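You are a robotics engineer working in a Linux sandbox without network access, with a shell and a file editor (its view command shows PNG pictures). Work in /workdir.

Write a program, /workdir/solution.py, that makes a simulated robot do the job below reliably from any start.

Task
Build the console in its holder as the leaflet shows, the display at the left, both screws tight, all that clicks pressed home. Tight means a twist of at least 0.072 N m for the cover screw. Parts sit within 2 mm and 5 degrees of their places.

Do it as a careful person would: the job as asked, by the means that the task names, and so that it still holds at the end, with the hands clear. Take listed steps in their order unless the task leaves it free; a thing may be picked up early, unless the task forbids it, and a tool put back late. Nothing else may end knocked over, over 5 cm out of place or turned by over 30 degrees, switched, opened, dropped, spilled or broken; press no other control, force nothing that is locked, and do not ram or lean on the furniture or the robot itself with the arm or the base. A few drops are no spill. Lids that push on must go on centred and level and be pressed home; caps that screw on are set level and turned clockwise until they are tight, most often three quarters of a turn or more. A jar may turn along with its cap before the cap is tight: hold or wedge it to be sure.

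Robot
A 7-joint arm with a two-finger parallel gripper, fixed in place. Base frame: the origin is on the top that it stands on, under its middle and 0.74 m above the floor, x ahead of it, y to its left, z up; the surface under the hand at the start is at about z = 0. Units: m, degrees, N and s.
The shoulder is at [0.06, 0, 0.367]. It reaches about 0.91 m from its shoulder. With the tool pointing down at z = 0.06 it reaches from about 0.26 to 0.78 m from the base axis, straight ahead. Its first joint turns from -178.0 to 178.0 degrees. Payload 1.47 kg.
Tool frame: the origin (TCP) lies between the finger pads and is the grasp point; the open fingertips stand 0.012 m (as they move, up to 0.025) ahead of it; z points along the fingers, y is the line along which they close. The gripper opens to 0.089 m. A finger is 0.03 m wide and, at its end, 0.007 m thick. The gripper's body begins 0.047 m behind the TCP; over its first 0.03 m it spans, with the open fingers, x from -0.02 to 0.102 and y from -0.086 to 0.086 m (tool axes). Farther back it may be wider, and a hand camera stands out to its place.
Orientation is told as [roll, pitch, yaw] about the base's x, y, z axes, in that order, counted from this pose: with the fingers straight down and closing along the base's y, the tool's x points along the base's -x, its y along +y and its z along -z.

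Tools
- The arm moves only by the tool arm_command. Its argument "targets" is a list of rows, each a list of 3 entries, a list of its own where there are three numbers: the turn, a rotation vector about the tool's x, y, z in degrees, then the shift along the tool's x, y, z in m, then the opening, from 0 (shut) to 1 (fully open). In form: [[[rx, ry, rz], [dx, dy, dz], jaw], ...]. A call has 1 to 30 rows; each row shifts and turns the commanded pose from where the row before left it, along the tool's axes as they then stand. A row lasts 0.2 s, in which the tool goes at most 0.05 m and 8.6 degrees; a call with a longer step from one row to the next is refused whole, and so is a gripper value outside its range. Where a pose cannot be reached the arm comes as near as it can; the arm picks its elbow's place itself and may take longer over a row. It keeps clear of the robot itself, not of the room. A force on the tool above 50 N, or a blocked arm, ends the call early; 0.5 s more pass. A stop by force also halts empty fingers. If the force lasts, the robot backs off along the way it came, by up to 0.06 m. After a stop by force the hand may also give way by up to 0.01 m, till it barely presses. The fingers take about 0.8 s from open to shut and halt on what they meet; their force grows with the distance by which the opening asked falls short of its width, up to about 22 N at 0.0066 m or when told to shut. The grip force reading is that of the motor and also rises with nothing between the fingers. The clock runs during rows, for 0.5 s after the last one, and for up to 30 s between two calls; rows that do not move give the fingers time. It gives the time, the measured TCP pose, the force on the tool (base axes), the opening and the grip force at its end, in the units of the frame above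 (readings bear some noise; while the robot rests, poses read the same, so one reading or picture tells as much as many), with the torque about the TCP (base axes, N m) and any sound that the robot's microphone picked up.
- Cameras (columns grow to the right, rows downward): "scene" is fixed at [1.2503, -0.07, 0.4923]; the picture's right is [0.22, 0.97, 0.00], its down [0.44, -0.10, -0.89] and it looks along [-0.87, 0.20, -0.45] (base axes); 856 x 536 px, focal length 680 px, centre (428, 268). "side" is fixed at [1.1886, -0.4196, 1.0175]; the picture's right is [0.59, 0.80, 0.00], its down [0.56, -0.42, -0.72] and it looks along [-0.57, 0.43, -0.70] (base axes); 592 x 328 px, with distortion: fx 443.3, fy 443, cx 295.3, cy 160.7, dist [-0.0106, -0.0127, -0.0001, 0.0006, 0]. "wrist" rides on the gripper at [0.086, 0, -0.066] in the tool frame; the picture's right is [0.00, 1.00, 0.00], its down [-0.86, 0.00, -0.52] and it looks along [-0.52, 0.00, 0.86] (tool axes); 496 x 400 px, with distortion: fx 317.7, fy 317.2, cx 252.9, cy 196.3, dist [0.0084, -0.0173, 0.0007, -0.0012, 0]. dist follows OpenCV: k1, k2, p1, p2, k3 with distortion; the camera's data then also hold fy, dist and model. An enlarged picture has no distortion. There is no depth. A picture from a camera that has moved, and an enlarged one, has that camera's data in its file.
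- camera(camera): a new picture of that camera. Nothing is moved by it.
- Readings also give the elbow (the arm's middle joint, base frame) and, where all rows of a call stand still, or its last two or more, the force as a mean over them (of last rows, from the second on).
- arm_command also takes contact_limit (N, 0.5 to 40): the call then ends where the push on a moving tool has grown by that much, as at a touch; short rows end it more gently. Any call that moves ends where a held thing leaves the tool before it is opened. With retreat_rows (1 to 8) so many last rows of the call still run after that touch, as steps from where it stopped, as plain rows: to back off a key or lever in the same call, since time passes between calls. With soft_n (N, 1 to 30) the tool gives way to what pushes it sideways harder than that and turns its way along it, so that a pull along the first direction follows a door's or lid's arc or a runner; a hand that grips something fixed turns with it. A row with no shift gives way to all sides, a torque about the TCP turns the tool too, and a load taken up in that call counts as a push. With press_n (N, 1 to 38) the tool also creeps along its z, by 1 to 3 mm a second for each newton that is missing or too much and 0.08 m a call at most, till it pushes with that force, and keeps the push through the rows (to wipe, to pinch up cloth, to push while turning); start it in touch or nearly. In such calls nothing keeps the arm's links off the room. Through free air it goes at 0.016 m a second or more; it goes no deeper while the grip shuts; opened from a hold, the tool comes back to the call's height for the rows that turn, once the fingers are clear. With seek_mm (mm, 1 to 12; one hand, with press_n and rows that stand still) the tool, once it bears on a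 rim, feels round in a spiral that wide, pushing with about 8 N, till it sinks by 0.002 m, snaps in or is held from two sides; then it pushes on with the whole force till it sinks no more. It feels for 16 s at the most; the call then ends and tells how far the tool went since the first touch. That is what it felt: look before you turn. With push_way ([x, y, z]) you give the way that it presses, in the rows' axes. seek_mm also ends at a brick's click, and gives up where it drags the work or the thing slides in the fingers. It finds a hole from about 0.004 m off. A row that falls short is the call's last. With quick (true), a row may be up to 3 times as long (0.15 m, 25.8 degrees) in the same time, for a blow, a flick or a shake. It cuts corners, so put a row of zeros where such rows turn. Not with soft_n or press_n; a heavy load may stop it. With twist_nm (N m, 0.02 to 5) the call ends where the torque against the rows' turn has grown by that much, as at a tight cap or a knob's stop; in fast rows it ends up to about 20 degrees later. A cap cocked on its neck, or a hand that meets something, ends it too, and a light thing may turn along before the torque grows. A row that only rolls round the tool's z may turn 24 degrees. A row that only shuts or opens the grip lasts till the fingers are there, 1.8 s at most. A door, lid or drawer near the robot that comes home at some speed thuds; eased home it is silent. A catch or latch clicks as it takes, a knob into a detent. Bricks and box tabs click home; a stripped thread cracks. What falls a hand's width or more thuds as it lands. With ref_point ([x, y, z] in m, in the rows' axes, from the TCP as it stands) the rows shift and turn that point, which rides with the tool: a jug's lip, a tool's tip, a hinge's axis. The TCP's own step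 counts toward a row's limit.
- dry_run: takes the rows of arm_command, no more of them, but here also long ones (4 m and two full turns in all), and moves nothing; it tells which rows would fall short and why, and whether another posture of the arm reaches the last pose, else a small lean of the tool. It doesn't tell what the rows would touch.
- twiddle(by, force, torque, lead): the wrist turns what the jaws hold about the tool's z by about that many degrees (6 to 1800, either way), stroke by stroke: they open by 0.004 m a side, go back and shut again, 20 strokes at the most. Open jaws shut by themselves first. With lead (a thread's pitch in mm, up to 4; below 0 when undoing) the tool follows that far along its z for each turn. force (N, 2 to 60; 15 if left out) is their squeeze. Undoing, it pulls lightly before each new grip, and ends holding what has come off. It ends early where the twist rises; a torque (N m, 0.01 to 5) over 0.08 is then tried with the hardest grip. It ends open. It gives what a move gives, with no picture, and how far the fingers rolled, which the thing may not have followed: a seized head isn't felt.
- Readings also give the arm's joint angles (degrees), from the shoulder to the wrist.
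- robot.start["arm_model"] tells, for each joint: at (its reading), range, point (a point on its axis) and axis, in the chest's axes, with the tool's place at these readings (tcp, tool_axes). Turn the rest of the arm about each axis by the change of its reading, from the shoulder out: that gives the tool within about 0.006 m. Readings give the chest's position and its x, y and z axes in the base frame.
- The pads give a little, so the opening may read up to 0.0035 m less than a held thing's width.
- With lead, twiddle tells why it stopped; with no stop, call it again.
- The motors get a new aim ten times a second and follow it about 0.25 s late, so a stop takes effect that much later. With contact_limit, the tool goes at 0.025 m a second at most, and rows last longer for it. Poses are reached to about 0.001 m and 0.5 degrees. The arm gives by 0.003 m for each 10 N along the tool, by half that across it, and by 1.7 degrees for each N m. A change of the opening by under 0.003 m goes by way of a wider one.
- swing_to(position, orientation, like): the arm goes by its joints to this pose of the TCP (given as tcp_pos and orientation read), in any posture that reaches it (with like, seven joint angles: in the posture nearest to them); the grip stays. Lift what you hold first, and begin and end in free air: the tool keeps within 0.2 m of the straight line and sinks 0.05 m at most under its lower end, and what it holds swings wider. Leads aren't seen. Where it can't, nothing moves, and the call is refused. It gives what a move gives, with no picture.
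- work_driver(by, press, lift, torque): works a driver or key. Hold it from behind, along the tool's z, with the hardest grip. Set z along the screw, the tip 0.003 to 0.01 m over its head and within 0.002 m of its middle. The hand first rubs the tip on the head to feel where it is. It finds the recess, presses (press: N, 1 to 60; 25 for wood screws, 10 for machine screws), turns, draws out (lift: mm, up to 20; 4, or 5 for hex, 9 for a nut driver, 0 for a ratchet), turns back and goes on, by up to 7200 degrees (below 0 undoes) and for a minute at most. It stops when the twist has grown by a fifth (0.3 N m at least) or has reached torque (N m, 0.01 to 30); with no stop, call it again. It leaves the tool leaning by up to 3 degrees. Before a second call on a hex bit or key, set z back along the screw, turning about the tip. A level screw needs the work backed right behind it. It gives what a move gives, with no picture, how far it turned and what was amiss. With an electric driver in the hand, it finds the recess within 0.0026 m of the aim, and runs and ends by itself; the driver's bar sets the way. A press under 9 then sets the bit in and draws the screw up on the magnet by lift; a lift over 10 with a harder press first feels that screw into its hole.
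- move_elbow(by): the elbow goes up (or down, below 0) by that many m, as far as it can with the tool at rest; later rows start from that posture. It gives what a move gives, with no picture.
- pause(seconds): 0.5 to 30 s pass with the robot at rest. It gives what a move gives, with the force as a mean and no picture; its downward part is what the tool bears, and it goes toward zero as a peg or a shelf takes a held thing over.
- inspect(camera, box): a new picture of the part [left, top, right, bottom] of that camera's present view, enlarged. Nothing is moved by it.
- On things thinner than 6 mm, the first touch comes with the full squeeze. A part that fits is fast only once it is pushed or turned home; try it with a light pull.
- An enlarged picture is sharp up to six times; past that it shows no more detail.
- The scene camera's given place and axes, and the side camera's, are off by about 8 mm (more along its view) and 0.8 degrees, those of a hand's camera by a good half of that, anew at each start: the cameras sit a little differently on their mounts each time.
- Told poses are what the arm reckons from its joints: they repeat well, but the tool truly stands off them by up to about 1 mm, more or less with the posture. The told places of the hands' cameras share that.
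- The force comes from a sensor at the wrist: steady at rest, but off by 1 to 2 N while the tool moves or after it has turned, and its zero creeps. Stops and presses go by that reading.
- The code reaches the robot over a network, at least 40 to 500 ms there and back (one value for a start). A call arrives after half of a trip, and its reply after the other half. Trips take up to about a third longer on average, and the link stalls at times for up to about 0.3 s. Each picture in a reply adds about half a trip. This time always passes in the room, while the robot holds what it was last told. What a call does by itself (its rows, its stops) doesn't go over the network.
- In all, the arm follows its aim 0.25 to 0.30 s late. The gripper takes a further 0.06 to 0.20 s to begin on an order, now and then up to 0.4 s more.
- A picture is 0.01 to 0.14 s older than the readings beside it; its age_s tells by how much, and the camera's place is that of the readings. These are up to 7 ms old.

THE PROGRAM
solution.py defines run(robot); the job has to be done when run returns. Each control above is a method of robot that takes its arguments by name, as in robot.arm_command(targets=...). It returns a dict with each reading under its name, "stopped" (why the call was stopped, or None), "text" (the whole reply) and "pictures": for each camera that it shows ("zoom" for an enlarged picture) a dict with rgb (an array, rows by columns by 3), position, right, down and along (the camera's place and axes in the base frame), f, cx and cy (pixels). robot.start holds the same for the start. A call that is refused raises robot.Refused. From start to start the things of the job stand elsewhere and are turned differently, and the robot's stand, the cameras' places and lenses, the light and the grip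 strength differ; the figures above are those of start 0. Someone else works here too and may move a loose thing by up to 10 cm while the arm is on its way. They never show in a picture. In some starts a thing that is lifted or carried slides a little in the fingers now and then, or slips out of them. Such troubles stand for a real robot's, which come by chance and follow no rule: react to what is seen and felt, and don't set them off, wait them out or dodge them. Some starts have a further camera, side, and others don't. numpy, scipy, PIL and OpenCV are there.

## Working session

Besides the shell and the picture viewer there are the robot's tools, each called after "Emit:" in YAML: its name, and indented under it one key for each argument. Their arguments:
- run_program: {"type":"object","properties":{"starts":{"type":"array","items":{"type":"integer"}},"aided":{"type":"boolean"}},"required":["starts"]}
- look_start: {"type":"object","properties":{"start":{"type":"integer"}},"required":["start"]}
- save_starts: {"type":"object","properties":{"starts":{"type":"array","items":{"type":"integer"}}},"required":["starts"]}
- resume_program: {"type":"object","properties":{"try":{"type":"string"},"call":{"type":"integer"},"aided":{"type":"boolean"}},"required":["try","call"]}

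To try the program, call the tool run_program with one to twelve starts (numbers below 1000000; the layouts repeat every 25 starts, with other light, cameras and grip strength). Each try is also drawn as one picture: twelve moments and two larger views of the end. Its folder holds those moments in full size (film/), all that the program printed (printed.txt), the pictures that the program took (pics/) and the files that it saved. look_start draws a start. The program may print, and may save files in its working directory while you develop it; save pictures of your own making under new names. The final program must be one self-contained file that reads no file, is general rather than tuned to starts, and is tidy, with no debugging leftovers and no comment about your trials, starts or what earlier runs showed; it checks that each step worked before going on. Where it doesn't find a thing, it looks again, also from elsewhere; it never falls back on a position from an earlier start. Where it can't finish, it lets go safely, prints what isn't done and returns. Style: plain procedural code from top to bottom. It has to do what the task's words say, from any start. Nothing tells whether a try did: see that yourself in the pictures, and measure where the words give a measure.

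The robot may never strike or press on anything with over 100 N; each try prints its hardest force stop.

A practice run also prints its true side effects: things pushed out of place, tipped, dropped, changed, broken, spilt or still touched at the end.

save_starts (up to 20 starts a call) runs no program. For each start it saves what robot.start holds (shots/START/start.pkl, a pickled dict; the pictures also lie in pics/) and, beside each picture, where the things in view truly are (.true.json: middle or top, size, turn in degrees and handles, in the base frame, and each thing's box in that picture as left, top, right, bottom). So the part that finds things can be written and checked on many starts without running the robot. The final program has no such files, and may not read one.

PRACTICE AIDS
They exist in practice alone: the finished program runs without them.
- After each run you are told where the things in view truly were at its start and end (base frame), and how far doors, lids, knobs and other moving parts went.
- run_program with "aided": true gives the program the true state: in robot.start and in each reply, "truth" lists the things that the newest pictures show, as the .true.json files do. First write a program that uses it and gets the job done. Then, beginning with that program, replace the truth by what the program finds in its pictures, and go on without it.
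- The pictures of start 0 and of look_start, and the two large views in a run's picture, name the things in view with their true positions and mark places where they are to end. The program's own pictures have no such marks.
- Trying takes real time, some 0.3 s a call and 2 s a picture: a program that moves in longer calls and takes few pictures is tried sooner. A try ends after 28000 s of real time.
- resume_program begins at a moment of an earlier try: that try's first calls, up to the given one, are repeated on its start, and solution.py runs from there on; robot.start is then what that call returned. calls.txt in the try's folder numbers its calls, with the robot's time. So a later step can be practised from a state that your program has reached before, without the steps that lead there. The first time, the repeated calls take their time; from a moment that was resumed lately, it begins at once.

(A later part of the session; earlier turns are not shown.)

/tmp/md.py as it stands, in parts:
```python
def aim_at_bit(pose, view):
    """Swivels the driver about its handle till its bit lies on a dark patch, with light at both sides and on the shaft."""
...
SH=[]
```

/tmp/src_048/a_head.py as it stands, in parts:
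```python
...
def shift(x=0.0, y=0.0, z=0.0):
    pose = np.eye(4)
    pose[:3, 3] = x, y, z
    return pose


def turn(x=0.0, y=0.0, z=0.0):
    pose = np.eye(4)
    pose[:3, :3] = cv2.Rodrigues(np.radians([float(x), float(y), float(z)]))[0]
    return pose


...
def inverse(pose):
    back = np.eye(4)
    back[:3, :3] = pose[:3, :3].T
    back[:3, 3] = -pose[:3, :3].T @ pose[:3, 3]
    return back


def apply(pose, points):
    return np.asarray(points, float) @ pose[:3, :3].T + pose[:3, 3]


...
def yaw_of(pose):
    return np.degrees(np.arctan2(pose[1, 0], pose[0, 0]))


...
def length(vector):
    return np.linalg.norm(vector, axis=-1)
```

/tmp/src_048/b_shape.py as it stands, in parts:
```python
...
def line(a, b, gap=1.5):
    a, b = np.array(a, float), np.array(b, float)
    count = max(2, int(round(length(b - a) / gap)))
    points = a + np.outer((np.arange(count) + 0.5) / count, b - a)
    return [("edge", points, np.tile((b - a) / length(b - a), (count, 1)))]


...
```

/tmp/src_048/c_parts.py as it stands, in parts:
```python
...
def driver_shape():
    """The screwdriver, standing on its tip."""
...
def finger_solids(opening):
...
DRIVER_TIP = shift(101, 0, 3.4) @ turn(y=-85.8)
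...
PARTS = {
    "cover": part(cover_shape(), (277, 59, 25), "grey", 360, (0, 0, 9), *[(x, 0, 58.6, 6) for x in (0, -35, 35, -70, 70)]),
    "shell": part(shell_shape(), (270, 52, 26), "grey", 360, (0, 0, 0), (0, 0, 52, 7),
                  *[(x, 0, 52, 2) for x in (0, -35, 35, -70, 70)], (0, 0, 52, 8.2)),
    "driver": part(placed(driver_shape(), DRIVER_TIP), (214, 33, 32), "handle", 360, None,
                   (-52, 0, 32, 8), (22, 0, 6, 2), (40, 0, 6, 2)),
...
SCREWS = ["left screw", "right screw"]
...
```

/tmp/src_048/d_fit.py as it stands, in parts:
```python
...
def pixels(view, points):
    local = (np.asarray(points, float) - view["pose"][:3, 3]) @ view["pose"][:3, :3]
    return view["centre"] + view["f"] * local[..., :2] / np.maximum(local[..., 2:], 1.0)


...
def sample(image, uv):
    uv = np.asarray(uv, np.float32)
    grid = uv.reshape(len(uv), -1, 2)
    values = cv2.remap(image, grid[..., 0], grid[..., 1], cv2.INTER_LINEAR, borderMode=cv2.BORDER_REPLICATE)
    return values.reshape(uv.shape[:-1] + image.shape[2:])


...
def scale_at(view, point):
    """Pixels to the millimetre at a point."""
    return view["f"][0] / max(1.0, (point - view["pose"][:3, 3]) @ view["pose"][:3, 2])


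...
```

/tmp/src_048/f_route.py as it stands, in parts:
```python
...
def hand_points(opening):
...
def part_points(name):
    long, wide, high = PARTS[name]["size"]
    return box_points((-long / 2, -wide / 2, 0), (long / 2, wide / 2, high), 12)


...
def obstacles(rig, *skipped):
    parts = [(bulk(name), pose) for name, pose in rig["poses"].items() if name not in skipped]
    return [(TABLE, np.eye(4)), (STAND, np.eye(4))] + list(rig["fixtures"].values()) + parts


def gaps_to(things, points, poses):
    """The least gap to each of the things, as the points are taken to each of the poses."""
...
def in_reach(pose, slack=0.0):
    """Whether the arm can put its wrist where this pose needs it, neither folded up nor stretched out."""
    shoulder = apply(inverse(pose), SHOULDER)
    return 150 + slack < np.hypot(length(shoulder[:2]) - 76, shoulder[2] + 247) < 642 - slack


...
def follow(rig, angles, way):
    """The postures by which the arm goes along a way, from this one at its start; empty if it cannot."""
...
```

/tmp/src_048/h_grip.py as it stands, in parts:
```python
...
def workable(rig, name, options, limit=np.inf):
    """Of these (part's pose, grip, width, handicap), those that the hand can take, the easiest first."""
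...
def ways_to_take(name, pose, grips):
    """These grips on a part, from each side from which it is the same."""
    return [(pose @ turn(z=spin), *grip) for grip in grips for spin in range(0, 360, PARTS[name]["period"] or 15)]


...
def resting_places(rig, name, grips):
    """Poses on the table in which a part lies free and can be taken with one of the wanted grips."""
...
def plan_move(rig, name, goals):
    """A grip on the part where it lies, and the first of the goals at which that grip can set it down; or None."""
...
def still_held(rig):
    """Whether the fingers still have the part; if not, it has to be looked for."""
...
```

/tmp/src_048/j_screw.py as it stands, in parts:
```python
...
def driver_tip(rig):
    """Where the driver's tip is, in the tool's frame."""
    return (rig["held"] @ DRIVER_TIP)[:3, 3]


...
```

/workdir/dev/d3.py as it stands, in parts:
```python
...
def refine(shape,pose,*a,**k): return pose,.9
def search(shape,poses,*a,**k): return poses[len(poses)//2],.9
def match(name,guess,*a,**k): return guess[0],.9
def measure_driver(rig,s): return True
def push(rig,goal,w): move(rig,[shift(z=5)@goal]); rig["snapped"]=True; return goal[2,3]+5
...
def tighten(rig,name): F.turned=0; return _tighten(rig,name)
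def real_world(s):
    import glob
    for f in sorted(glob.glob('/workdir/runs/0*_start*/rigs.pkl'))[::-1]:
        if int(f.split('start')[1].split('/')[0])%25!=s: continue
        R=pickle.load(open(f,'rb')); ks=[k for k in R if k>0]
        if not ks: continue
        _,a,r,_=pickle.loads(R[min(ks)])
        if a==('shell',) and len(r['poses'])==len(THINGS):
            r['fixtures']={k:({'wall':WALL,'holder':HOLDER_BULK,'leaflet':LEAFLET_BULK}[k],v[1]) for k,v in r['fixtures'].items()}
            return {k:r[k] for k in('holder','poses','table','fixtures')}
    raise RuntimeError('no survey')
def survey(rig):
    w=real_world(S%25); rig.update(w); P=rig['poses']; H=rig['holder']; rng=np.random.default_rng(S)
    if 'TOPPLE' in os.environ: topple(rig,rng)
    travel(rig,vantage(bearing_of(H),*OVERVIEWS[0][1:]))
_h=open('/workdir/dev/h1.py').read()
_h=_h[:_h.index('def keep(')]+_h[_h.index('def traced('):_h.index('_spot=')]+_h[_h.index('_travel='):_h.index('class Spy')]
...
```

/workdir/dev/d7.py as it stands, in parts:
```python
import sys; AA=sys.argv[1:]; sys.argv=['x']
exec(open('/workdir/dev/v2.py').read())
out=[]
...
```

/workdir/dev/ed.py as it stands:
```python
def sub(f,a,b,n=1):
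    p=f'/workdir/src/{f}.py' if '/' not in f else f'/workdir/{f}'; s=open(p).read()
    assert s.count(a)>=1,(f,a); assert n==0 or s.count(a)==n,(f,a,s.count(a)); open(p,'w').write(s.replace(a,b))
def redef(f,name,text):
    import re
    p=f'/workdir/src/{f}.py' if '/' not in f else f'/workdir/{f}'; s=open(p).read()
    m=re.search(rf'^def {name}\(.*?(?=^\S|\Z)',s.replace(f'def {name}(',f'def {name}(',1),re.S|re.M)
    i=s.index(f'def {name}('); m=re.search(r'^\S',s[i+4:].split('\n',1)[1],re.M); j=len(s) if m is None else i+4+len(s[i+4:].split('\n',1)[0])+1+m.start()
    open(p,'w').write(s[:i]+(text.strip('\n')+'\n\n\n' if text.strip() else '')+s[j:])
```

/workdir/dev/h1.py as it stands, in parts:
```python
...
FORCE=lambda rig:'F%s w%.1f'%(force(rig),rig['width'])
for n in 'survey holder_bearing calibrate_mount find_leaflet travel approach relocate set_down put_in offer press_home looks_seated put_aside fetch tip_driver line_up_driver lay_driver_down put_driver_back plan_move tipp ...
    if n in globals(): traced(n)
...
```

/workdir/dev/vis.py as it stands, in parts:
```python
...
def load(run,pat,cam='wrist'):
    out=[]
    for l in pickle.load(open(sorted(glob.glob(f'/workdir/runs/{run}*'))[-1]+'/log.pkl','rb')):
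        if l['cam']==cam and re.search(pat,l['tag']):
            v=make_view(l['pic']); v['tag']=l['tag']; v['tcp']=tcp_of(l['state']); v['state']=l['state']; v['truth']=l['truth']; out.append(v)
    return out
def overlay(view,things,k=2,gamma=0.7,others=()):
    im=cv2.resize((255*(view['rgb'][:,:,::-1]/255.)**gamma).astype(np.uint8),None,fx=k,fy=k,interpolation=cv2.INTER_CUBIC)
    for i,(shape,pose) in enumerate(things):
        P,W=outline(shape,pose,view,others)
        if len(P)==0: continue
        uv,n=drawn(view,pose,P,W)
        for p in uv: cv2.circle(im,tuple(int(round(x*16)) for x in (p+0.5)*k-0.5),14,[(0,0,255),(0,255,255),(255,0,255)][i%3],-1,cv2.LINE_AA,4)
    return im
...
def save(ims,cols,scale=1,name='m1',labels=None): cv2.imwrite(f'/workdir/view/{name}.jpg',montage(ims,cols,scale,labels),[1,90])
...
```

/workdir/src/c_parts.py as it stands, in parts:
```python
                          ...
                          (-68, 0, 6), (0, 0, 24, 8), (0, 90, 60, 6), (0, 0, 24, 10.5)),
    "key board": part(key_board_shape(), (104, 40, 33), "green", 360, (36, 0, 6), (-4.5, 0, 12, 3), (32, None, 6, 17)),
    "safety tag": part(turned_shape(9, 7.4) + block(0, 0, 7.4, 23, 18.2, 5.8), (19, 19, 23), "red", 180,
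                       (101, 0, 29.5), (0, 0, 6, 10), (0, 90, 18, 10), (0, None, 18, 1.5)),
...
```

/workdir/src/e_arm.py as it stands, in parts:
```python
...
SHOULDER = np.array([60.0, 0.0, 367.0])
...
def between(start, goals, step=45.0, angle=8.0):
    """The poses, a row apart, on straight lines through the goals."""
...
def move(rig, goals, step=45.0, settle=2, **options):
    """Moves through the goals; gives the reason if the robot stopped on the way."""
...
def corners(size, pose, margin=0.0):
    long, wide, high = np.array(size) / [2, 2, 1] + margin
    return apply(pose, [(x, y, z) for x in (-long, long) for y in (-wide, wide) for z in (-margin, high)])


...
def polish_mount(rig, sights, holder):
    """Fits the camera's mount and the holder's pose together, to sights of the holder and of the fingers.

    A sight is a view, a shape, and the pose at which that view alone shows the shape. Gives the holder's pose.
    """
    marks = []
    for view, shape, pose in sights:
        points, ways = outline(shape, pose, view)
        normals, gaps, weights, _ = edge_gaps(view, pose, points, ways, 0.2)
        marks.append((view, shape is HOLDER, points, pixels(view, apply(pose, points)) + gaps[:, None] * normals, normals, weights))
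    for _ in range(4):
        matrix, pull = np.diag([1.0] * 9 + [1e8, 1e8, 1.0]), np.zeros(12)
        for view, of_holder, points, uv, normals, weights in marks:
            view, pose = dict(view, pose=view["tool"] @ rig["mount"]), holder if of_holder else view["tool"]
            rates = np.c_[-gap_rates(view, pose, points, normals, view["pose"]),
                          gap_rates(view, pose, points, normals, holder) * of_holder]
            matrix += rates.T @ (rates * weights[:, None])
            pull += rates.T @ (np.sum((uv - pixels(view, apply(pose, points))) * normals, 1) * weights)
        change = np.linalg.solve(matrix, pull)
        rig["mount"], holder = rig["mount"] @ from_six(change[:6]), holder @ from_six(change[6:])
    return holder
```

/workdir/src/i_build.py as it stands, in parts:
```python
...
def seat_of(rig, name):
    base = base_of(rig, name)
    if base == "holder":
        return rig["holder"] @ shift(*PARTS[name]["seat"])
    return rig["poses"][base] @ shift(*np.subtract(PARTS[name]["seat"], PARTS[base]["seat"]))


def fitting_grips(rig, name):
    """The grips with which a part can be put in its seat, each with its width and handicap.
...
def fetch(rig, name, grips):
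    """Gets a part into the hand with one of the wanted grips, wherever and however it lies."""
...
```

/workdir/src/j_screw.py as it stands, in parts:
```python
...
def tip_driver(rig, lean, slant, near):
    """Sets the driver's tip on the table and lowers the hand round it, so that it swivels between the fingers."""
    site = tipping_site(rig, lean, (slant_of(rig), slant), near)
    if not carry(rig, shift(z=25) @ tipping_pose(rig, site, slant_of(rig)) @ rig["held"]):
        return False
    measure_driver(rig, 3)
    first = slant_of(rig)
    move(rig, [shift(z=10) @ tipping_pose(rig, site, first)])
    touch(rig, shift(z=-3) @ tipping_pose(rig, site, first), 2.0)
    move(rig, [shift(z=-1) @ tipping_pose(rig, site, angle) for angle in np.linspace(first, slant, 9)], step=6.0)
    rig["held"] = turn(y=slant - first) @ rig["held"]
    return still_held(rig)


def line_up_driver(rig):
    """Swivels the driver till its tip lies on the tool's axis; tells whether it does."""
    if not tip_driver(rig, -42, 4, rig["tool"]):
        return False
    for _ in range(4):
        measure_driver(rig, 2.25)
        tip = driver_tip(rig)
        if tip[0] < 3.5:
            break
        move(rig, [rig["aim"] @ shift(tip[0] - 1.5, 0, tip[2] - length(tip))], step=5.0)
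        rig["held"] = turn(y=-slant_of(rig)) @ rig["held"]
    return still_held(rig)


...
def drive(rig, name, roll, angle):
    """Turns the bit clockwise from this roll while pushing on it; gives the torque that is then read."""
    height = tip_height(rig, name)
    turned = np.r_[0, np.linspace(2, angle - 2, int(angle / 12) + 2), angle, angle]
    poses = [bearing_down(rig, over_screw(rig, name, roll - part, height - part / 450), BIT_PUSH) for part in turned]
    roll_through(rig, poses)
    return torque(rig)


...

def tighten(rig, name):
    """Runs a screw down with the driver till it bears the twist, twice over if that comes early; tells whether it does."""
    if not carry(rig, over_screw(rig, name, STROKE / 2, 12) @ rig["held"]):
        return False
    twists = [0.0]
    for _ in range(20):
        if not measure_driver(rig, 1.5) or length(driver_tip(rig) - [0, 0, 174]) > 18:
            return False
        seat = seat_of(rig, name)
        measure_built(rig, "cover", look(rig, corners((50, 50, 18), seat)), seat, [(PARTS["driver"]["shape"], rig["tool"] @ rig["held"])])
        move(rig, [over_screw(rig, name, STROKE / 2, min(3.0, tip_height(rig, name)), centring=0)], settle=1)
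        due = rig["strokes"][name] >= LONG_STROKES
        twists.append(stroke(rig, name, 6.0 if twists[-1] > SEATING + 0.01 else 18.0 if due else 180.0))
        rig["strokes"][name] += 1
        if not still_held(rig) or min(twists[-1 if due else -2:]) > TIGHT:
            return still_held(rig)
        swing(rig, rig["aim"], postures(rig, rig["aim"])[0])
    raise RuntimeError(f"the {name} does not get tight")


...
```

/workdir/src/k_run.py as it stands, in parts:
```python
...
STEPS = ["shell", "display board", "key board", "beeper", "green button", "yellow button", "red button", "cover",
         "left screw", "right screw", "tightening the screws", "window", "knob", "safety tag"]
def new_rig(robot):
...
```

```bash
cd /workdir && cat > /tmp/e2.py <<'EOF'
exec(open('/workdir/dev/ed.py').read())
sub('c_parts','''(36, 0, 6), (-4.5, 0, 12, 3), (32, None, 6, 17)),''','''(36, 0, 6),
                      (-4.5, 0, 12, 3), (32, None, 6, 17), (-25.5, 0, 12, 3), (-40, 0, 12, 3)),''')
EOF
python /tmp/e2.py
cat > dev/d8.py <<'EOF'
"""parts moved at random: can they still be taken?"""
import sys; AA=sys.argv[1:]; sys.argv=['x']
exec(open('/workdir/dev/v2.py').read())
_s=open('/workdir/dev/d3.py').read(); exec(_s[_s.index('def real_world'):_s.index('def survey')])
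np.set_printoptions(precision=0,suppress=True,linewidth=170)
tot=bad=0
for S in range(25):
    st=pickle.load(open(f'/workdir/shots/{S}/start.pkl','rb'))
    class F: start=st
    rig=new_rig(F); rig.update(real_world(S)); rng=np.random.default_rng(S+int(AA[0]))
    for n in [s for s in STEPS if s in PARTS]:
        home=rig['poses'][n]; grips=fitting_grips(rig,n); k=0
        for _ in range(0 if n in SCREWS else 30):
            a=rng.uniform(0,7); P=shift(*rng.uniform(40,100)*np.array([np.cos(a),np.sin(a)]))@home
            if gaps_to(obstacles(rig,n)[1:],part_points(n),[P]).min()<20 or any(cv2.pointPolygonTest(rig['table'],tuple(p[:2]),True)<0 for p in corners(PARTS[n]['size'],P)): continue
            rig['poses'][n]=P; tot+=1; k+=1
            if not(next(workable(rig,n,ways_to_take(n,P,grips)),None) or plan_move(rig,n,resting_places(rig,n,grips))):
                bad+=1; names=['stand',*rig['fixtures'],*[k for k in rig['poses'] if k!=n]]; G=gaps_to(obstacles(rig,n)[1:],part_points(n),[P])
                print(S,n,P[:2,3],round(yaw_of(P)),'r',round(length(P[:2,3]-SHOULDER[:2])),[(names[i],round(float(G[i]))) for i in np.argsort(G)[:2]],flush=True)
            if k==3: break
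        rig['poses'][n]=seat_of(rig,n); rig['built'].append(n)
print(tot,bad)
EOF
export OMP_NUM_THREADS=1 OPENBLAS_NUM_THREADS=1; nohup python dev/d8.py 0 > /tmp/d8.out 2>&1 &
cat > /tmp/s3.py <<'EOF'
import sys; AA=sys.argv[1:]; sys.argv=['x']
exec(open('/workdir/dev/v2.py').read())
np.set_printoptions(precision=2,suppress=True,linewidth=200)
exec(open(AA[1]).read())
D=[d for d in pickle.load(open('/tmp/drv.pkl','rb')) if not d[1][0]['tag'].startswith('tighten')]
ims=[];lab=[]
for run,(a,b),pose,tip in D[int(AA[0])::3]:
    for v in(a,b): v.update(light=v['rgb'].astype(np.float32),hiders=[(finger_solids(v['width']),v['tool'])])
    H=inverse(a['tool'])@pose
    piv=(H@shift(z=165))[:3,3]; zax=(piv-tip)/length(piv-tip); x=H[:3,0]-zax*(zax@H[:3,0]); x/=length(x); H=np.eye(4); H[:3]=np.c_[x,np.cross(zax,x),zax,tip]
    rig=dict(tool=a['tool'],held=H@inverse(DRIVER_TIP)); n=[0]
    def look(rig,p): n[0]+=1; return (b,a)[n[0]%2]
    P0=a['tool']@H
    A=aim_at_bit(P0,b)
    s0=refine(driver_shape(),P0,[a,b],(2,1,2,1,2,.01),P0@shift(z=165))[1]
    ok=measure_driver(rig); t=driver_tip(rig)
    print(run,a['tag'][:9],tip,'aim',(inverse(a['tool'])@A)[:3,3]-tip,'share logged %.2f new %.2f'%(s0,SH[-1]),t-tip, 'scale %.1f %.1f'%(scale_at(a,P0[:3,3]),scale_at(b,P0[:3,3])))
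    if not ok and len(ims)<12:
        ims+=[overlay(v,[(driver_shape(),P0)],1,.7) for v in (a,b)]; lab+=[run]*2
save(ims,4,1,labels=lab)
EOF
python /tmp/s3.py 0 /tmp/md.py; cat dev/vis.py
```

```text
041_start101 tip_drive [ 71.9   0.1 156.8] aim [ 0.61  0.7  -0.34] share logged 0.86 new 0.89 [-0.05  0.01  0.05] scale 1.7 6.0
041_start101 tip_drive [  0.8  -0.6 169.5] aim [ 0.7  -1.39 -0.04] share logged 0.84 new 0.39 [0. 0. 0.] scale 1.4 4.7
041_start103 line_up_d [  1.4  -0.2 175.2] aim [ 0.69 -1.4  -0.04] share logged 0.83 new 0.67 [-0.16 -0.4   2.66] scale 1.6 4.9
041_start110 line_up_d [ 18.1  -2.1 173.8] aim [ 0.69  1.4  -0.09] share logged 0.86 new 0.56 [ 0. -0.  0.] scale 1.6 4.8
041_start114 tip_drive [ 71.4  -0.8 157.3] aim [ 0.92  0.7  -0.5 ] share logged 0.89 new 0.89 [ 0.02 -0.01 -0.  ] scale 1.5 4.8
041_start114 tip_drive [  0.5  -0.2 174.5] aim [ 0.7  -1.4  -0.03] share logged 0.82 new 0.34 [0. 0. 0.] scale 1.6 4.7
041_start115 line_up_d [ -3.1  -0.1 175.1] aim [ 1.39  1.4  -0.07] share logged 0.74 new 0.64 [-1.69  0.17  6.09] scale 1.6 4.9
041_start118 line_up_d [ 17.8  -1.8 174.4] aim [ 0.69  1.4  -0.09] share logged 0.77 new 0.41 [0. 0. 0.] scale 1.6 4.9
041_start124 tip_drive [ 72.   -0.9 156.4] aim [ 0.62  0.7  -0.33] share logged 0.86 new 0.86 [ 0.01 -0.02  0.01] scale 1.6 5.3
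041_start124 tip_drive [ -0.8  -0.3 175.5] aim [ 0.35  1.4  -0.01] share logged 0.82 new 0.33 [-0.  0.  0.] scale 1.6 4.7
044_start100 line_up_d [  2.5  -1.4 175.2] aim [ 0.69  1.4  -0.04] share logged 0.78 new 0.64 [-1.28  0.09  5.  ] scale 1.6 5.0
044_start104 line_up_d [ 16.8  -1.7 174.1] aim [ 2.38  1.4  -0.54] share logged 0.59 new 0.48 [ 0.  0. -0.] scale 1.6 4.8
044_start105 tip_drive [ 71.3   0.3 157.7] aim [ 0.62  0.7  -0.33] share logged 0.90 new 0.90 [-0.01  0.03 -0.03] scale 1.5 4.6
044_start105 tip_drive [ -1.1  -0.7 174.1] aim [ 1.04  1.4  -0.04] share logged 0.83 new 0.65 [-1.62  0.46  5.46] scale 1.6 4.7
044_start107 line_up_d [ -1.9  -2.7 173.7] aim [ 1.04 -1.4  -0.07] share logged 0.82 new 0.61 [-1.36 -0.45  5.33] scale 1.6 4.9
044_start108 line_up_d [ 18.1  -0.7 173.7] aim [ 1.04  1.39 -0.17] share logged 0.78 new 0.69 [0.04 0.1  1.11] scale 1.6 4.8
044_start117 tip_drive [ 71.2   0.9 157.9] aim [ 0.62  0.7  -0.33] share logged 0.92 new 0.92 [-0.   -0.03  0.03] scale 1.6 4.9
044_start117 line_up_d [ -1.1  -2.2 174.9] aim [ 1.05  1.4  -0.03] share logged 0.75 new 0.51 [0. 0. 0.] scale 1.6 5.0
044_start120 line_up_d [ 16.   -0.8 175.4] aim [ 1.03  1.4  -0.15] share logged 0.80 new 0.67 [-0.65  0.24  4.64] scale 1.5 4.8
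044_start122 tip_drive [ 72.5  -1.4 157.3] aim [ 0.92  0.7  -0.51] share logged 0.86 new 0.87 [-0.04  0.05  0.05] scale 1.5 4.6
044_start122 tip_drive [ -3.6  -0.3 164.1] aim [ 1.05 -0.   -0.04] share logged 0.83 new 0.85 [-0.69 -0.03  2.21] scale 1.7 4.7
048_start109 line_up_d [ -1.5  -0.4 174.4] aim [ 1.39 -1.4  -0.1 ] share logged 0.71 new 0.86 [-0.15 -0.01  0.63] scale 1.6 4.9
048_start111 line_up_d [ 17.3  -1.2 174.6] aim [ 1.38  1.4  -0.24] share logged 0.72 new 0.62 [-0.73  0.22  3.34] scale 1.6 4.8
048_start113 tip_drive [ 71.7   0.6 157.6] aim [ 0.61 -0.7  -0.33] share logged 0.84 new 0.84 [ 0.01 -0.02  0.04] scale 1.6 5.5
048_start113 tip_drive [ 15.2  -0.1 172.7] aim [ 0.69  1.4  -0.1 ] share logged 0.80 new 0.69 [-0.09  0.23  1.18] scale 1.5 4.7
048_start116 line_up_d [ -1.1   0.  174. ] aim [ 1.4   1.39 -0.09] share logged 0.78 new 0.63 [-2.16  0.19  7.4 ] scale 1.6 5.0
048_start119 tip_drive [ 71.4   0.7 157.4] aim [ 0.61  0.7  -0.33] share logged 0.86 new 0.86 [ 0.02 -0.01  0.03] scale 1.6 5.2
048_start119 tip_drive [ -3.5  -0.3 166. ] aim [ 0.7   1.4  -0.01] share logged 0.82 new 0.39 [0. 0. 0.] scale 1.6 4.8
048_start121 line_up_d [ -2.5  -1.2 177.7] aim [ 1.04  1.4  -0.06] share logged 0.73 new 0.59 [0. 0. 0.] scale 1.5 4.9
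048_start123 line_up_d [ 12.7  -2.2 174.8] aim [ 1.38  1.4  -0.2 ] share logged 0.70 new 0.59 [0. 0. 0.] scale 1.6 4.8
import sys,pickle,glob,re,time
sys.path.insert(0,'/workdir/dev')
from montage import montage
for f in ('a_head','b_shape','d_fit'): exec(open(f'/workdir/src/{f}.py').read())
np.set_printoptions(precision=2,suppress=True,linewidth=170)
DOWN=np.diag([-1.,1,-1,1])
def tcp_of(r):
    T=shift(*1000*np.array(r['tcp_pos'])); T[:3,:3]=Rotation.from_euler('xyz',r['orientation'],degrees=True).as_matrix(); return T@DOWN
def load(run,pat,cam='wrist'):
    out=[]
    for l in pickle.load(open(sorted(glob.glob(f'/workdir/runs/{run}*'))[-1]+'/log.pkl','rb')):
        if l['cam']==cam and re.search(pat,l['tag']):
            v=make_view(l['pic']); v['tag']=l['tag']; v['tcp']=tcp_of(l['state']); v['state']=l['state']; v['truth']=l['truth']; out.append(v)
    return out
def overlay(view,things,k=2,gamma=0.7,others=()):
    im=cv2.resize((255*(view['rgb'][:,:,::-1]/255.)**gamma).astype(np.uint8),None,fx=k,fy=k,interpolation=cv2.INTER_CUBIC)
    for i,(shape,pose) in enumerate(things):
        P,W=outline(shape,pose,view,others)
        if len(P)==0: continue
        uv,n=drawn(view,pose,P,W)
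        for p in uv: cv2.circle(im,tuple(int(round(x*16)) for x in (p+0.5)*k-0.5),14,[(0,0,255),(0,255,255),(255,0,255)][i%3],-1,cv2.LINE_AA,4)
    return im
def ortho(view,frame,z,x0,x1,y0,y1,k=8,gamma=0.6):
    X,Y=np.meshgrid(np.arange(x0,x1,1/k),np.arange(y1,y0,-1/k))
    im=sample(view['rgb'][:,:,::-1].copy(),pixels(view,apply(frame,np.stack([X,Y,0*X+z],-1))))
    im=(255*(im/255.)**gamma).astype(np.uint8)
    for x in range(int(np.ceil(x0/5))*5,int(x1),5):
        for y in range(int(np.ceil(y0/5))*5,int(y1),5): cv2.circle(im,(int((x-x0)*k),int((y1-y)*k)),1,(0,0,255),-1)
        if x%10==0: cv2.putText(im,str(x),(int((x-x0)*k)-10,im.shape[0]-3),0,0.4,(0,255,255))
    for y in range(int(np.ceil(y0/10))*10,int(y1),10): cv2.putText(im,str(y),(0,int((y1-y)*k)+4),0,0.4,(0,255,255))
    return im
def save(ims,cols,scale=1,name='m1',labels=None): cv2.imwrite(f'/workdir/view/{name}.jpg',montage(ims,cols,scale,labels),[1,90])
def all_points(shape,pose,view):
    eye=apply(inverse(pose),view['pose'][:3,3]); P=[];W=[]
    for kind,a,b in shape:
        if kind=='edge': P.append(a);W.append(b)
        elif kind=='post':
            ac=np.cross(b,eye-a[0,:3]); c=np.minimum(1,a[:,3:]/length(ac))
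            for s in(-1,1): P.append(a[:,:3]+c*(c*np.cross(ac,b)+s*np.sqrt(1-c*c)*ac)); W.append(np.tile(b,(len(a),1)))
    return np.concatenate(P),np.concatenate(W)
_line=line
def bundle(build,x0,sig,reaches,verbose=True):
    """build(x dict)-> list of (shape,pose,view)"""
    global line
    counts=[];ctr=[0]
    def line(a,b,gap=1.5):
        L=length(np.array(b,float)-np.array(a,float))
        if ctr[0]>=len(counts): counts.append(max(2,int(round(L/gap))))
        n=counts[ctr[0]];ctr[0]+=1
        return _line(a,b,L/n)
    keys=list(x0); x=np.array([x0[k] for k in keys],float); xp=x.copy(); s=np.array([sig.get(k,sig['*']) for k in keys])
    def B(x):
        ctr[0]=0; return build(dict(zip(keys,x)))
    for reach in reaches:
        obs=[];J=[];r=[];w=[]
        for shape,pose,view in B(x):
            P,W=all_points(shape,pose,view); eye=apply(inverse(pose),view['pose'][:3,3])
            k=inside(view,pixels(view,apply(pose,P)),5)&~hidden(apply(pose,P),view['pose'][:3,3],[(shape,pose)]+view['hiders'])&(np.abs(np.sum(W*(eye-P),1))<0.985*length(eye-P))
            if k.sum()<3: obs.append(None); continue
            uv,n=drawn(view,pose,P[k],W[k]); sc=scale_at(view,apply(pose,P[k].mean(0))); wd=max(1.6,reach*sc)
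            o,c=nearest_edges(view,uv,n,wd); obs.append((k,uv,n,sc)); r.append(o/sc); w.append(c*np.maximum(0,1-(o/1.1/wd)**2)**2)
        for i in range(len(x)):
            d=x.copy();d[i]+=0.01
            J.append(np.concatenate([((pixels(view,apply(pose,all_points(shape,pose,view)[0][o[0]]))-o[1])*o[2]).sum(1)/o[3]/0.01 for (shape,pose,view),o in zip(B(d),obs) if o is not None]))
        J=np.array(J).T;r=np.concatenate(r);w0=np.concatenate(w);w=w0/0.2**2
        H=J.T@(J*w[:,None])+np.diag(1/s**2)
        x=x+np.linalg.solve(H,J.T@(w*r)-(x-xp)/s**2)
    sd=np.sqrt(np.diag(np.linalg.inv(H)))
    line=_line
    if verbose: print('rms %.3f inl %.2f'%(np.sqrt((w*r*r).sum()/w.sum()),w0.mean()),' '.join(f'{k}={v:.2f}'+(f'(±{e:.1f})' if e>0.15 else '') for k,v,e in zip(keys,x,sd) if not k.startswith('_')))
    return dict(zip(keys,x))
D8=from_six([-0.34,0.52,-4.16,-0.16,0.13,-0.05])
def part8(name):
    V=load('005',name+'_[0-9]')
    for v in V: v['pose']=v['told']@D8
    t=[t for t in V[0]['truth'] if t['name']==name][0]
    return V,upright(1000*t['centre'][0],1000*t['centre'][1],0,t['yaw'])
```

View /workdir/view/m1.jpg

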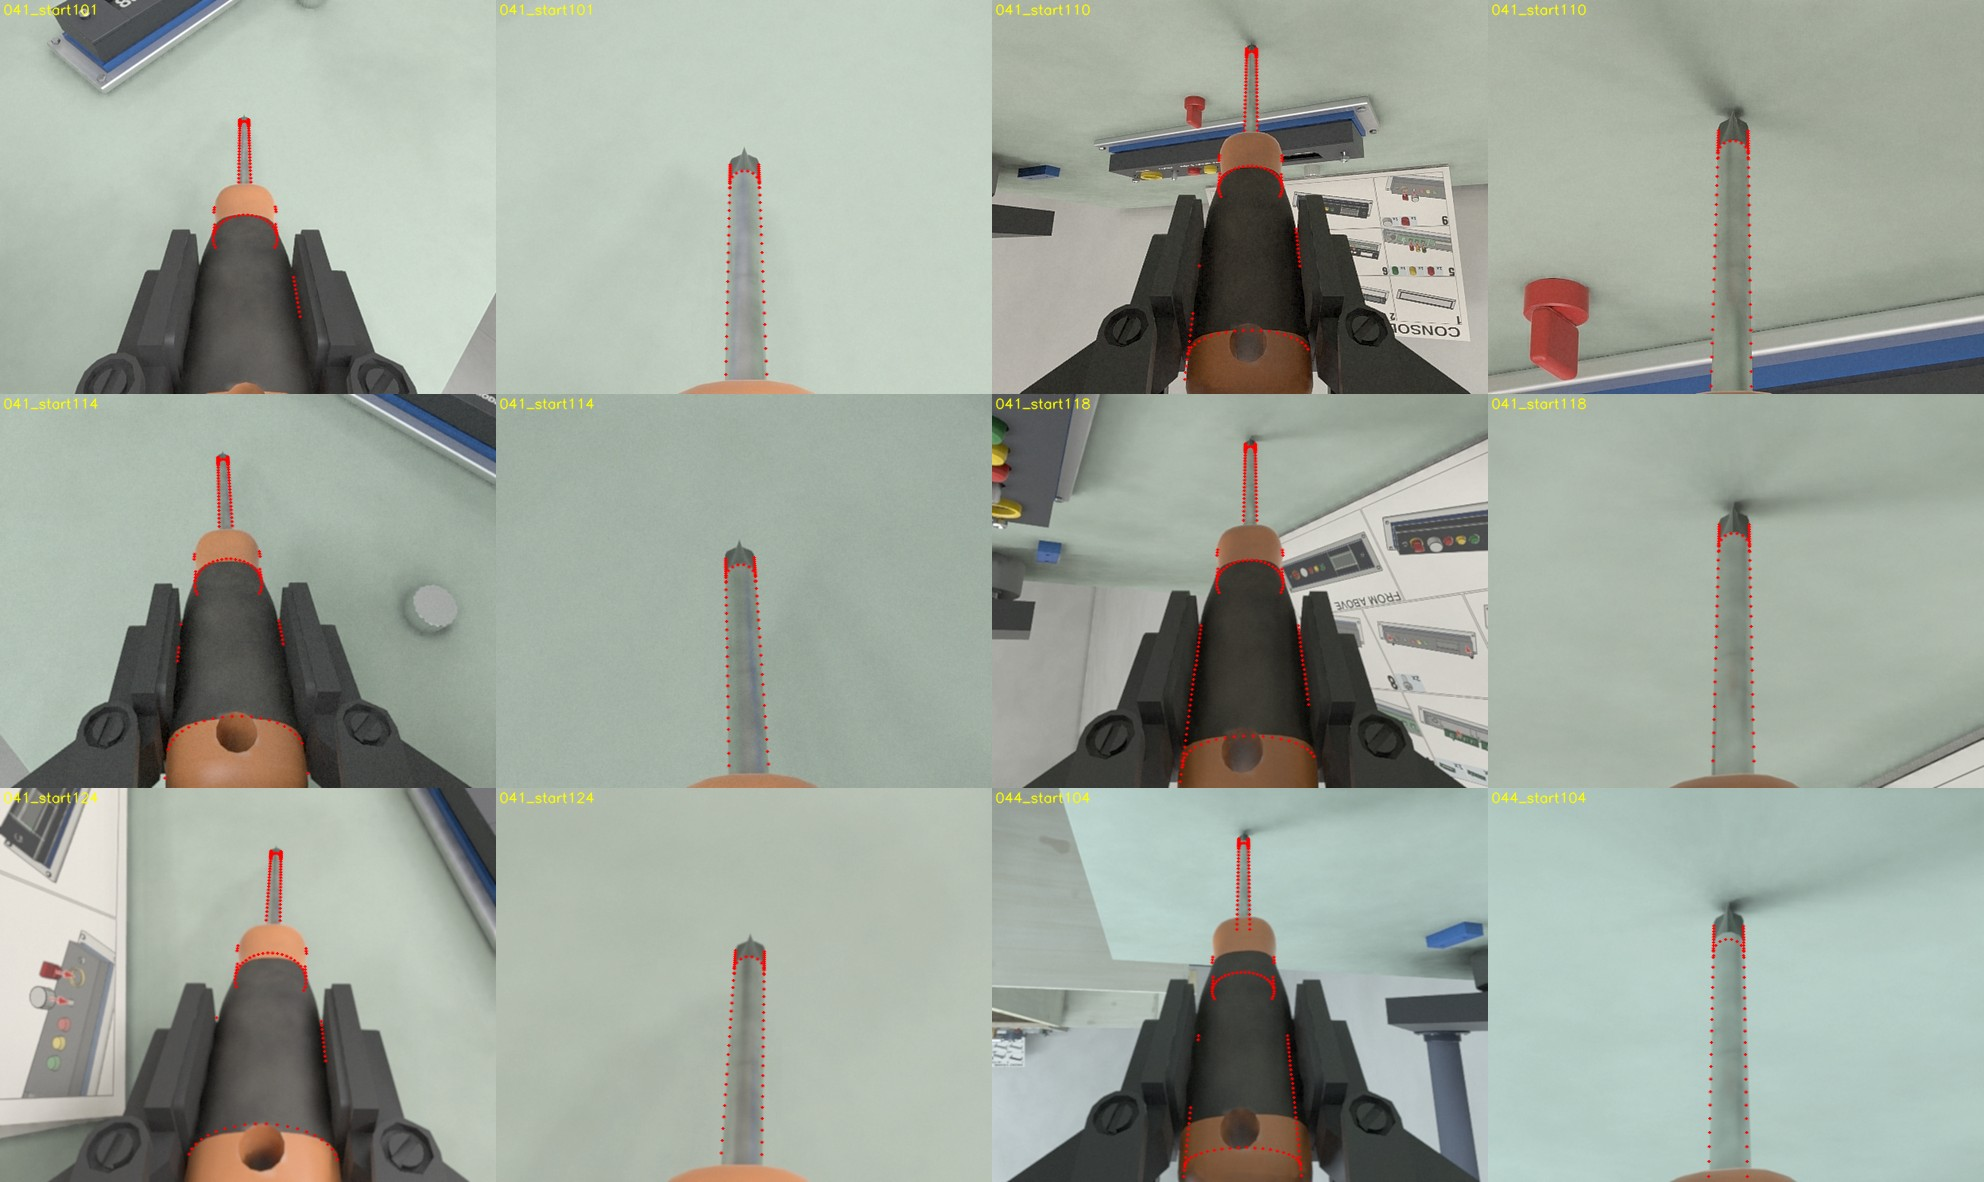

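```bash
cd /workdir && export OMP_NUM_THREADS=1 OPENBLAS_NUM_THREADS=1; cat > /tmp/md.py <<'EOF'
def aim_at_bit(pose, view):
    """Swivels the driver about its handle till its bit lies on a dark patch, with light at both sides and on the shaft."""
    middles = (-1.7, 14), (1.7, 14), (-4.6, 13), (4.6, 13), (-1.2, 19), (1.2, 19)
    patches = [(2.6, y + dy, z + dz) for y, z in middles for dy in (-0.7, 0, 0.7) for dz in (-1.5, 0, 1.5)]
    poses = [pose @ shift(z=160) @ turn(across, along) @ shift(z=-160)
             for across in np.arange(-1.5, 1.6, 0.125) for along in np.arange(-10, 10, 0.125)]
    spots = pixels(view, np.concatenate([apply(pose, patches) for pose in poses])).reshape(len(poses), -1, 2)
    tones = np.log(sample(view["light"], spots).reshape(len(poses), len(middles), -1).mean(2) + 10)
    return poses[np.argmax(tones[:, 2:].min(1) + tones[:, 2:].mean(1) - tones[:, :2].sum(1))]


def measure_driver(rig, *a):
    """Measures how the driver sits in the hand, with the table behind its tip; tells whether it was seen well."""
    shape, pose = driver_shape(), rig["tool"] @ rig["held"] @ DRIVER_TIP
    views = [look(rig, corners((45, 33, 206), pose, 8)), look(rig, corners((50, 20, 40), pose, 10))]
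    for span in (6, 2):
        pose = search(shape, [aim_at_bit(pose, views[1])], views[:1], (span, 2, span), pose)[0]
    for reach in (2, 0.8):
        pose, share = refine(shape, aim_at_bit(pose, views[1]), views, (2, 1, 2, 1, 2, 0.01), pose @ shift(z=165), reach)
    SH.append(share)
    if share > 0.6:
        rig["held"] = inverse(rig["tool"]) @ pose @ inverse(DRIVER_TIP)
    return share > 0.6
SH=[]
EOF
python /tmp/s3.py 0 /tmp/md.py | cut -c1-125; cat /tmp/d8.out
```

```text
041_start101 tip_drive [ 71.9   0.1 156.8] aim [ 0.31 -0.35 -0.17] share logged 0.86 new 0.89 [-0.05  0.01  0.  ] scale 1.7 6
041_start101 tip_drive [  0.8  -0.6 169.5] aim [ 0.7  -0.35 -0.03] share logged 0.84 new 0.84 [-0.41 -0.03  1.22] scale 1.4 4
041_start103 line_up_d [  1.4  -0.2 175.2] aim [ 0.7   0.35 -0.03] share logged 0.83 new 0.88 [ 0.01 -0.01  0.01] scale 1.6 4
041_start110 line_up_d [ 18.1  -2.1 173.8] aim [ 0.35  0.   -0.05] share logged 0.86 new 0.89 [-0.28 -0.04  0.91] scale 1.6 4
041_start114 tip_drive [ 71.4  -0.8 157.3] aim [ 0.61 -0.35 -0.33] share logged 0.89 new 0.89 [ 0.02 -0.01 -0.01] scale 1.5 4
041_start114 tip_drive [  0.5  -0.2 174.5] aim [ 0.7  -0.35 -0.03] share logged 0.82 new 0.83 [ 0.03 -0.04  0.12] scale 1.6 4
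041_start115 line_up_d [ -3.1  -0.1 175.1] aim [ 1.39  0.   -0.07] share logged 0.74 new 0.80 [-0.02  0.04  0.08] scale 1.6 4
041_start118 line_up_d [ 17.8  -1.8 174.4] aim [ 0.69 -0.35 -0.11] share logged 0.77 new 0.82 [-0.04 -0.03  0.03] scale 1.6 4
041_start124 tip_drive [ 72.   -0.9 156.4] aim [ 0.62 -0.   -0.33] share logged 0.86 new 0.86 [ 0.01 -0.02 -0.02] scale 1.6 5
041_start124 tip_drive [ -0.8  -0.3 175.5] aim [ 0.35 -0.   -0.01] share logged 0.82 new 0.82 [-0.04  0.04  0.01] scale 1.6 4
044_start100 line_up_d [  2.5  -1.4 175.2] aim [ 1.05  0.   -0.06] share logged 0.78 new 0.84 [ 0.02 -0.01  0.04] scale 1.6 5
044_start104 line_up_d [ 16.8  -1.7 174.1] aim [ 2.04  0.   -0.46] share logged 0.59 new 0.66 [ 1.87  0.07 -0.73] scale 1.6 4
044_start105 tip_drive [ 71.3   0.3 157.7] aim [ 0.31 -0.35 -0.16] share logged 0.90 new 0.90 [-0.01  0.03 -0.03] scale 1.5 4
044_start105 tip_drive [ -1.1  -0.7 174.1] aim [ 0.7  -0.35 -0.03] share logged 0.83 new 0.85 [-0.1  -0.    0.43] scale 1.6 4
044_start107 line_up_d [ -1.9  -2.7 173.7] aim [ 1.05 -0.   -0.05] share logged 0.82 new 0.81 [-0.78 -0.11  2.21] scale 1.6 4
044_start108 line_up_d [ 18.1  -0.7 173.7] aim [ 1.03 -0.   -0.17] share logged 0.78 new 0.81 [0.04 0.01 0.01] scale 1.6 4.8
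044_start117 tip_drive [ 71.2   0.9 157.9] aim [ 0.31 -0.35 -0.16] share logged 0.92 new 0.92 [-0.   -0.03  0.03] scale 1.6 4
044_start117 line_up_d [ -1.1  -2.2 174.9] aim [ 1.05 -0.35 -0.05] share logged 0.75 new 0.88 [0.03 0.03 0.02] scale 1.6 5.0
044_start120 line_up_d [ 16.   -0.8 175.4] aim [ 1.04 -0.35 -0.16] share logged 0.80 new 0.85 [-0.01  0.01  0.36] scale 1.5 4
044_start122 tip_drive [ 72.5  -1.4 157.3] aim [ 0.61 -0.   -0.34] share logged 0.86 new 0.87 [-0.04  0.05  0.05] scale 1.5 4
044_start122 tip_drive [ -3.6  -0.3 164.1] aim [ 1.05 -0.   -0.04] share logged 0.83 new 0.85 [-0.79 -0.03  2.46] scale 1.7 4
048_start109 line_up_d [ -1.5  -0.4 174.4] aim [ 1.39 -0.   -0.09] share logged 0.71 new 0.84 [0.03 0.01 0.02] scale 1.6 4.9
048_start111 line_up_d [ 17.3  -1.2 174.6] aim [ 1.03 -0.   -0.18] share logged 0.72 new 0.82 [-0.01 -0.07 -0.28] scale 1.6 4
048_start113 tip_drive [ 71.7   0.6 157.6] aim [ 0.31 -0.35 -0.16] share logged 0.84 new 0.84 [ 0.01 -0.02  0.04] scale 1.6 5
048_start113 tip_drive [ 15.2  -0.1 172.7] aim [ 1.04  0.35 -0.14] share logged 0.80 new 0.83 [ 0.09  0.03 -0.34] scale 1.5 4
048_start116 line_up_d [ -1.1   0.  174. ] aim [ 1.39 -0.   -0.08] share logged 0.78 new 0.82 [-0.71  0.06  2.18] scale 1.6 5
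048_start119 tip_drive [ 71.4   0.7 157.4] aim [ 0.62 -0.   -0.33] share logged 0.86 new 0.86 [ 0.02 -0.01  0.03] scale 1.6 5
048_start119 tip_drive [ -3.5  -0.3 166. ] aim [ 0.7   0.35 -0.  ] share logged 0.82 new 0.82 [0.04 0.04 0.02] scale 1.6 4.8
048_start121 line_up_d [ -2.5  -1.2 177.7] aim [ 1.39 -0.35 -0.09] share logged 0.73 new 0.76 [-0.34 -0.04  1.06] scale 1.5 4
048_start123 line_up_d [ 12.7  -2.2 174.8] aim [ 1.38 -0.35 -0.22] share logged 0.70 new 0.85 [-0.14 -0.04  0.13] scale 1.6 4
0 window [ 91. 182.] 97 r 185 [('stand', 52), ('leaflet', 185)]
5 window [919. -44.] 82 r 860 [('holder', 262), ('cover', 279)]Traceback (most recent call last):
  File "/tmp/s3.py", line 20, in <module>
    save(ims,4,1,labels=lab)
    ~~~~^^^^^^^^^^^^^^^^^^^^
  File "<string>", line 32, in save
  File "/workdir/dev/montage.py", line 5, in montage
    h=max(i.shape[0] for i in ims); w=max(i.shape[1] for i in ims)
ValueError: max() iterable argument is empty
```

```bash
cd /workdir && export OMP_NUM_THREADS=1 OPENBLAS_NUM_THREADS=1; sed -i 's/(-1.7, 14), (1.7, 14), (-4.6, 13), (4.6, 13), (-1.2, 19), (1.2, 19)/(-1.7, 12), (1.7, 12), (-4.6, 12), (4.6, 12), (-1.2, 18), (1.2, 18)/; s/for span in (6, 2):/for span in (10, 4, 2):/' /tmp/md.py
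cat > /tmp/s4.py <<'EOF'
import sys; AA=sys.argv[1:]; sys.argv=['x']
exec(open('/workdir/dev/v2.py').read())
np.set_printoptions(precision=1,suppress=True,linewidth=200)
exec(open(AA[1]).read())
D=[d for d in pickle.load(open('/tmp/drv.pkl','rb')) if not d[1][0]['tag'].startswith('tighten')]
rng=np.random.default_rng(0); E=[]; t0=time.time(); ims=[]; lab=[]
for run,(a,b),pose,tip in D[int(AA[0])::2]:
    for v in(a,b): v.update(light=v['rgb'].astype(np.float32),hiders=[(finger_solids(v['width']),v['tool'])])
    H=inverse(a['tool'])@pose
    piv=(H@shift(z=165))[:3,3]; zax=(piv-tip)/length(piv-tip); x=H[:3,0]-zax*(zax@H[:3,0]); x/=length(x); H=np.eye(4); H[:3]=np.c_[x,np.cross(zax,x),zax,tip]
    row=[]; PP=[]
    for sw,sl in((0,0),(2.5,-5),(-5,2),(6,5)):
        rig=dict(tool=a['tool'],held=shift(sl*rng.uniform(-1,1),0,sl)@turn(y=sw)@H@inverse(DRIVER_TIP)); n=[0]
        def look(rig,p): n[0]+=1; return (b,a)[n[0]%2]
        ok=measure_driver(rig); t=driver_tip(rig); row.append(t-tip if ok else [99,99,99]); PP.append(rig['tool']@rig['held']@DRIVER_TIP)
    E.append(row); r=np.array(row)
    if np.ptp(r[:,0])>0.6:
        print(run,a['tag'][:6],tip,r[:,0],r[:,2],np.round(SH[-4:],2).tolist())
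        if len(ims)<8: ims+=[overlay(a,[(driver_shape(),PP[r[:,0].argmin()]),(driver_shape(),PP[r[:,0].argmax()])],2,.7)[:,330:660]]; lab+=[run]
E=np.array(E); np.set_printoptions(precision=2)
print(len(E),'fail',(E[:,:,0]==99).sum(0),'spread',*np.percentile(np.ptp(E,1),[50,90,100],axis=0).T,'vs logged',*np.percentile(E[:,0],[0,10,50,90,100],axis=0).T,np.percentile(SH,[0,10,50]),(time.time()-t0)/len(SH))
if ims: save(ims,4,1,labels=lab)
EOF
python /tmp/s4.py 0 /tmp/md.py
```

```text
048_start121 line_u [ -2.5  -1.2 177.7] [-0.2  0.3  0.3  1.2] [ 0.6 -0.7 -0.9 -3.8] [0.7699999809265137, 0.8199999928474426, 0.8100000023841858, 0.8199999928474426]
45 fail [0 0 0 0] spread [0.01 0.43 1.35] [0.   0.02 0.07] [0.05 1.12 4.37] vs logged [-3.2  -0.45 -0.01  0.04  0.12] [-0.08 -0.05 -0.02  0.03  0.06] [-3.33 -0.07  0.03  0.77  2.04] [0.73 0.81 0.84] 0.766133291191525
```

```bash
cd /workdir && export OMP_NUM_THREADS=1 OPENBLAS_NUM_THREADS=1; python /tmp/s4.py 1 /tmp/md.py; cat > /tmp/e3.py <<'EOF'
exec(open('/workdir/dev/ed.py').read())
md=open('/tmp/md.py').read().replace('    SH.append(share)\n','').replace('SH=[]\n','').replace('(rig, *a)','(rig)')
redef('j_screw','measure_driver',md)
sub('j_screw','measure_driver(rig, 3)','measure_driver(rig)')
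sub('j_screw','measure_driver(rig, 2.25)','measure_driver(rig)')
sub('j_screw','int(angle / 12) + 2','int(angle / 8) + 2')
sub('j_screw','''        if not measure_driver(rig, 1.5) or length(driver_tip(rig) - [0, 0, 174]) > 18:
''','''        if not driver_in_line(rig):
''')
sub('j_screw','''def tighten(rig, name):''','''def driver_in_line(rig):
    """Measures the driver over the bare table beside the console and brings it back; tells whether it is still in line."""
    here, above, tip = rig["aim"], shift(z=15) @ rig["aim"], driver_tip(rig)
    points, things = np.r_[hand_points(rig["width"]), [tip]], obstacles(rig, "driver")[1:]
    poses = [shift(*apply(turn(z=bearing), (75, 0, 0))) @ above for bearing in range(0, 360, 30)]
    poses.sort(key=lambda pose: -gaps_to(things, [tip + (tip - rig["mount"][:3, 3]) / 4], [pose]).min())
    free = (pose for pose in poses if in_reach(pose, 8) and gaps_to(things, points, between(above, [pose], 20)).min() > 8
            and follow(rig, rig["reply"]["joint angles"], [above, pose]))
    move(rig, [above, next(free, above)], step=30.0)
    seen = still_held(rig) and measure_driver(rig)
    move(rig, [above, here], step=30.0)
    return seen and still_held(rig) and length(driver_tip(rig) - [0, 0, 174]) < 14


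def tighten(rig, name):''')
sub('j_screw','''    for _ in range(4):
        fetch(rig, "driver"''','''    for _ in range(6):
        fetch(rig, "driver"''')
sub('dev/d3.py','def measure_driver(rig,s)','def measure_driver(rig)')
sub('dev/h1.py',"'survey holder_bearing","'driver_in_line survey holder_bearing")
EOF
python /tmp/e3.py; cat /tmp/d8.out; grep -h "measure_driver" runs/04[148]*/trace.txt | grep -o '\[.*\]' | tr -d '[]' | awk '{print $3}' | sort -n | awk '{a[NR]=$1} END{for(i=1;i<=20;i++) printf "%s ", a[int(NR*i/20)]; print ""}'
```

```text
041_start101 line_u [ 15.7  -2.3 175. ] [-0.   0.  -1.8  0. ] [-0.2 -0.3  7.4 -0.4] [0.8100000023841858, 0.8100000023841858, 0.6600000262260437, 0.8100000023841858]
041_start101 tip_dr [  0.8  -0.6 169.5] [-0.  -1.2 -0.6 -0.9] [0.1 4.4 1.6 3.3] [0.8500000238418579, 0.7599999904632568, 0.8299999833106995, 0.7900000214576721]
041_start103 tip_dr [ -0.4  -0.5 175.1] [-0.1  0.5  0.3 -0.1] [ 0.3 -1.4 -0.7  0. ] [0.7900000214576721, 0.800000011920929, 0.7799999713897705, 0.7799999713897705]
041_start114 tip_dr [  0.5  -0.2 174.5] [0.  0.7 0.  0. ] [ 0.1 -1.6  0.1  0.1] [0.8299999833106995, 0.8299999833106995, 0.8299999833106995, 0.8299999833106995]
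044_start104 line_u [ 16.8  -1.7 174.1] [-1.   2.7 -0.3 -0.2] [ 5.6 -3.3  0.6  0.5] [0.6100000143051147, 0.6299999952316284, 0.8100000023841858, 0.8199999928474426]
044_start107 tip_dr [ -9.7  -0.4 160.8] [ 0.1 -0.7  0.1  1.2] [-0.2  2.5 -0.2 -3.1] [0.8600000143051147, 0.8100000023841858, 0.8500000238418579, 0.8500000238418579]
048_start116 line_u [ -1.1   0.  174. ] [-0.7  1.1 -0.7 -0.7] [2.1 0.  2.2 2. ] [0.8199999928474426, 0.699999988079071, 0.8199999928474426, 0.8100000023841858]
048_start123 tip_dr [ -0.2  -0.5 174.2] [-0.8 -0.   0.   0. ] [ 3.1  0.1 -0.   0. ] [0.7799999713897705, 0.8399999737739563, 0.8299999833106995, 0.8399999737739563]
45 fail [0 0 0 0] spread [0.08 1.   3.74] [0.01 0.06 0.16] [0.27 2.77 8.87] vs logged [-3.46 -0.38  0.01  0.22  0.89] [-0.12 -0.05  0.    0.05  0.06] [-4.22 -1.27  0.    0.88  5.61] [0.61 0.8  0.83] 0.8004016174210442
0 window [ 91. 182.] 97 r 185 [('stand', 52), ('leaflet', 185)]
5 window [919. -44.] 82 r 860 [('holder', 262), ('cover', 279)]
10 window [901. -78.] 46 r 844 [('leaflet', 226), ('holder', 276)]
11 window [881. -54.] 126 r 823 [('leaflet', 193), ('holder', 210)]
15 window [ 807. -380.] 98 r 838 [('leaflet', 75), ('wall', 142)]
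15 window [ 766. -367.] 98 r 796 [('leaflet', 34), ('wall', 155)]
17 window [901. -75.] 124 r 844 [('leaflet', 274), ('holder', 333)]
17 window [910. -74.] 124 r 853 [('leaflet', 281), ('holder', 342)]
17 window [ 894. -151.] 124 r 848 [('leaflet', 244), ('holder', 326)]
22 beeper [ 889. -279.] 0 r 874 [('window', 50), ('leaflet', 216)]
22 beeper [ 894. -186.] 0 r 855 [('window', 90), ('leaflet', 224)]
22 window [ 843. -343.] 84 r 855 [('wall', 139), ('leaflet', 155)]
22 window [ 863. -340.] 84 r 872 [('wall', 141), ('leaflet', 175)]
23 display board [ 923. -108.] -101 r 870 [('window', 84), ('leaflet', 257)]
808 14
158.3 166.9 168.2 169.9 171.9 173.8 174.1 174.3 174.5 174.7 174.8 175. 175. 175.1 175.2 175.2 175.3 175.5 175.8 179.3 
```

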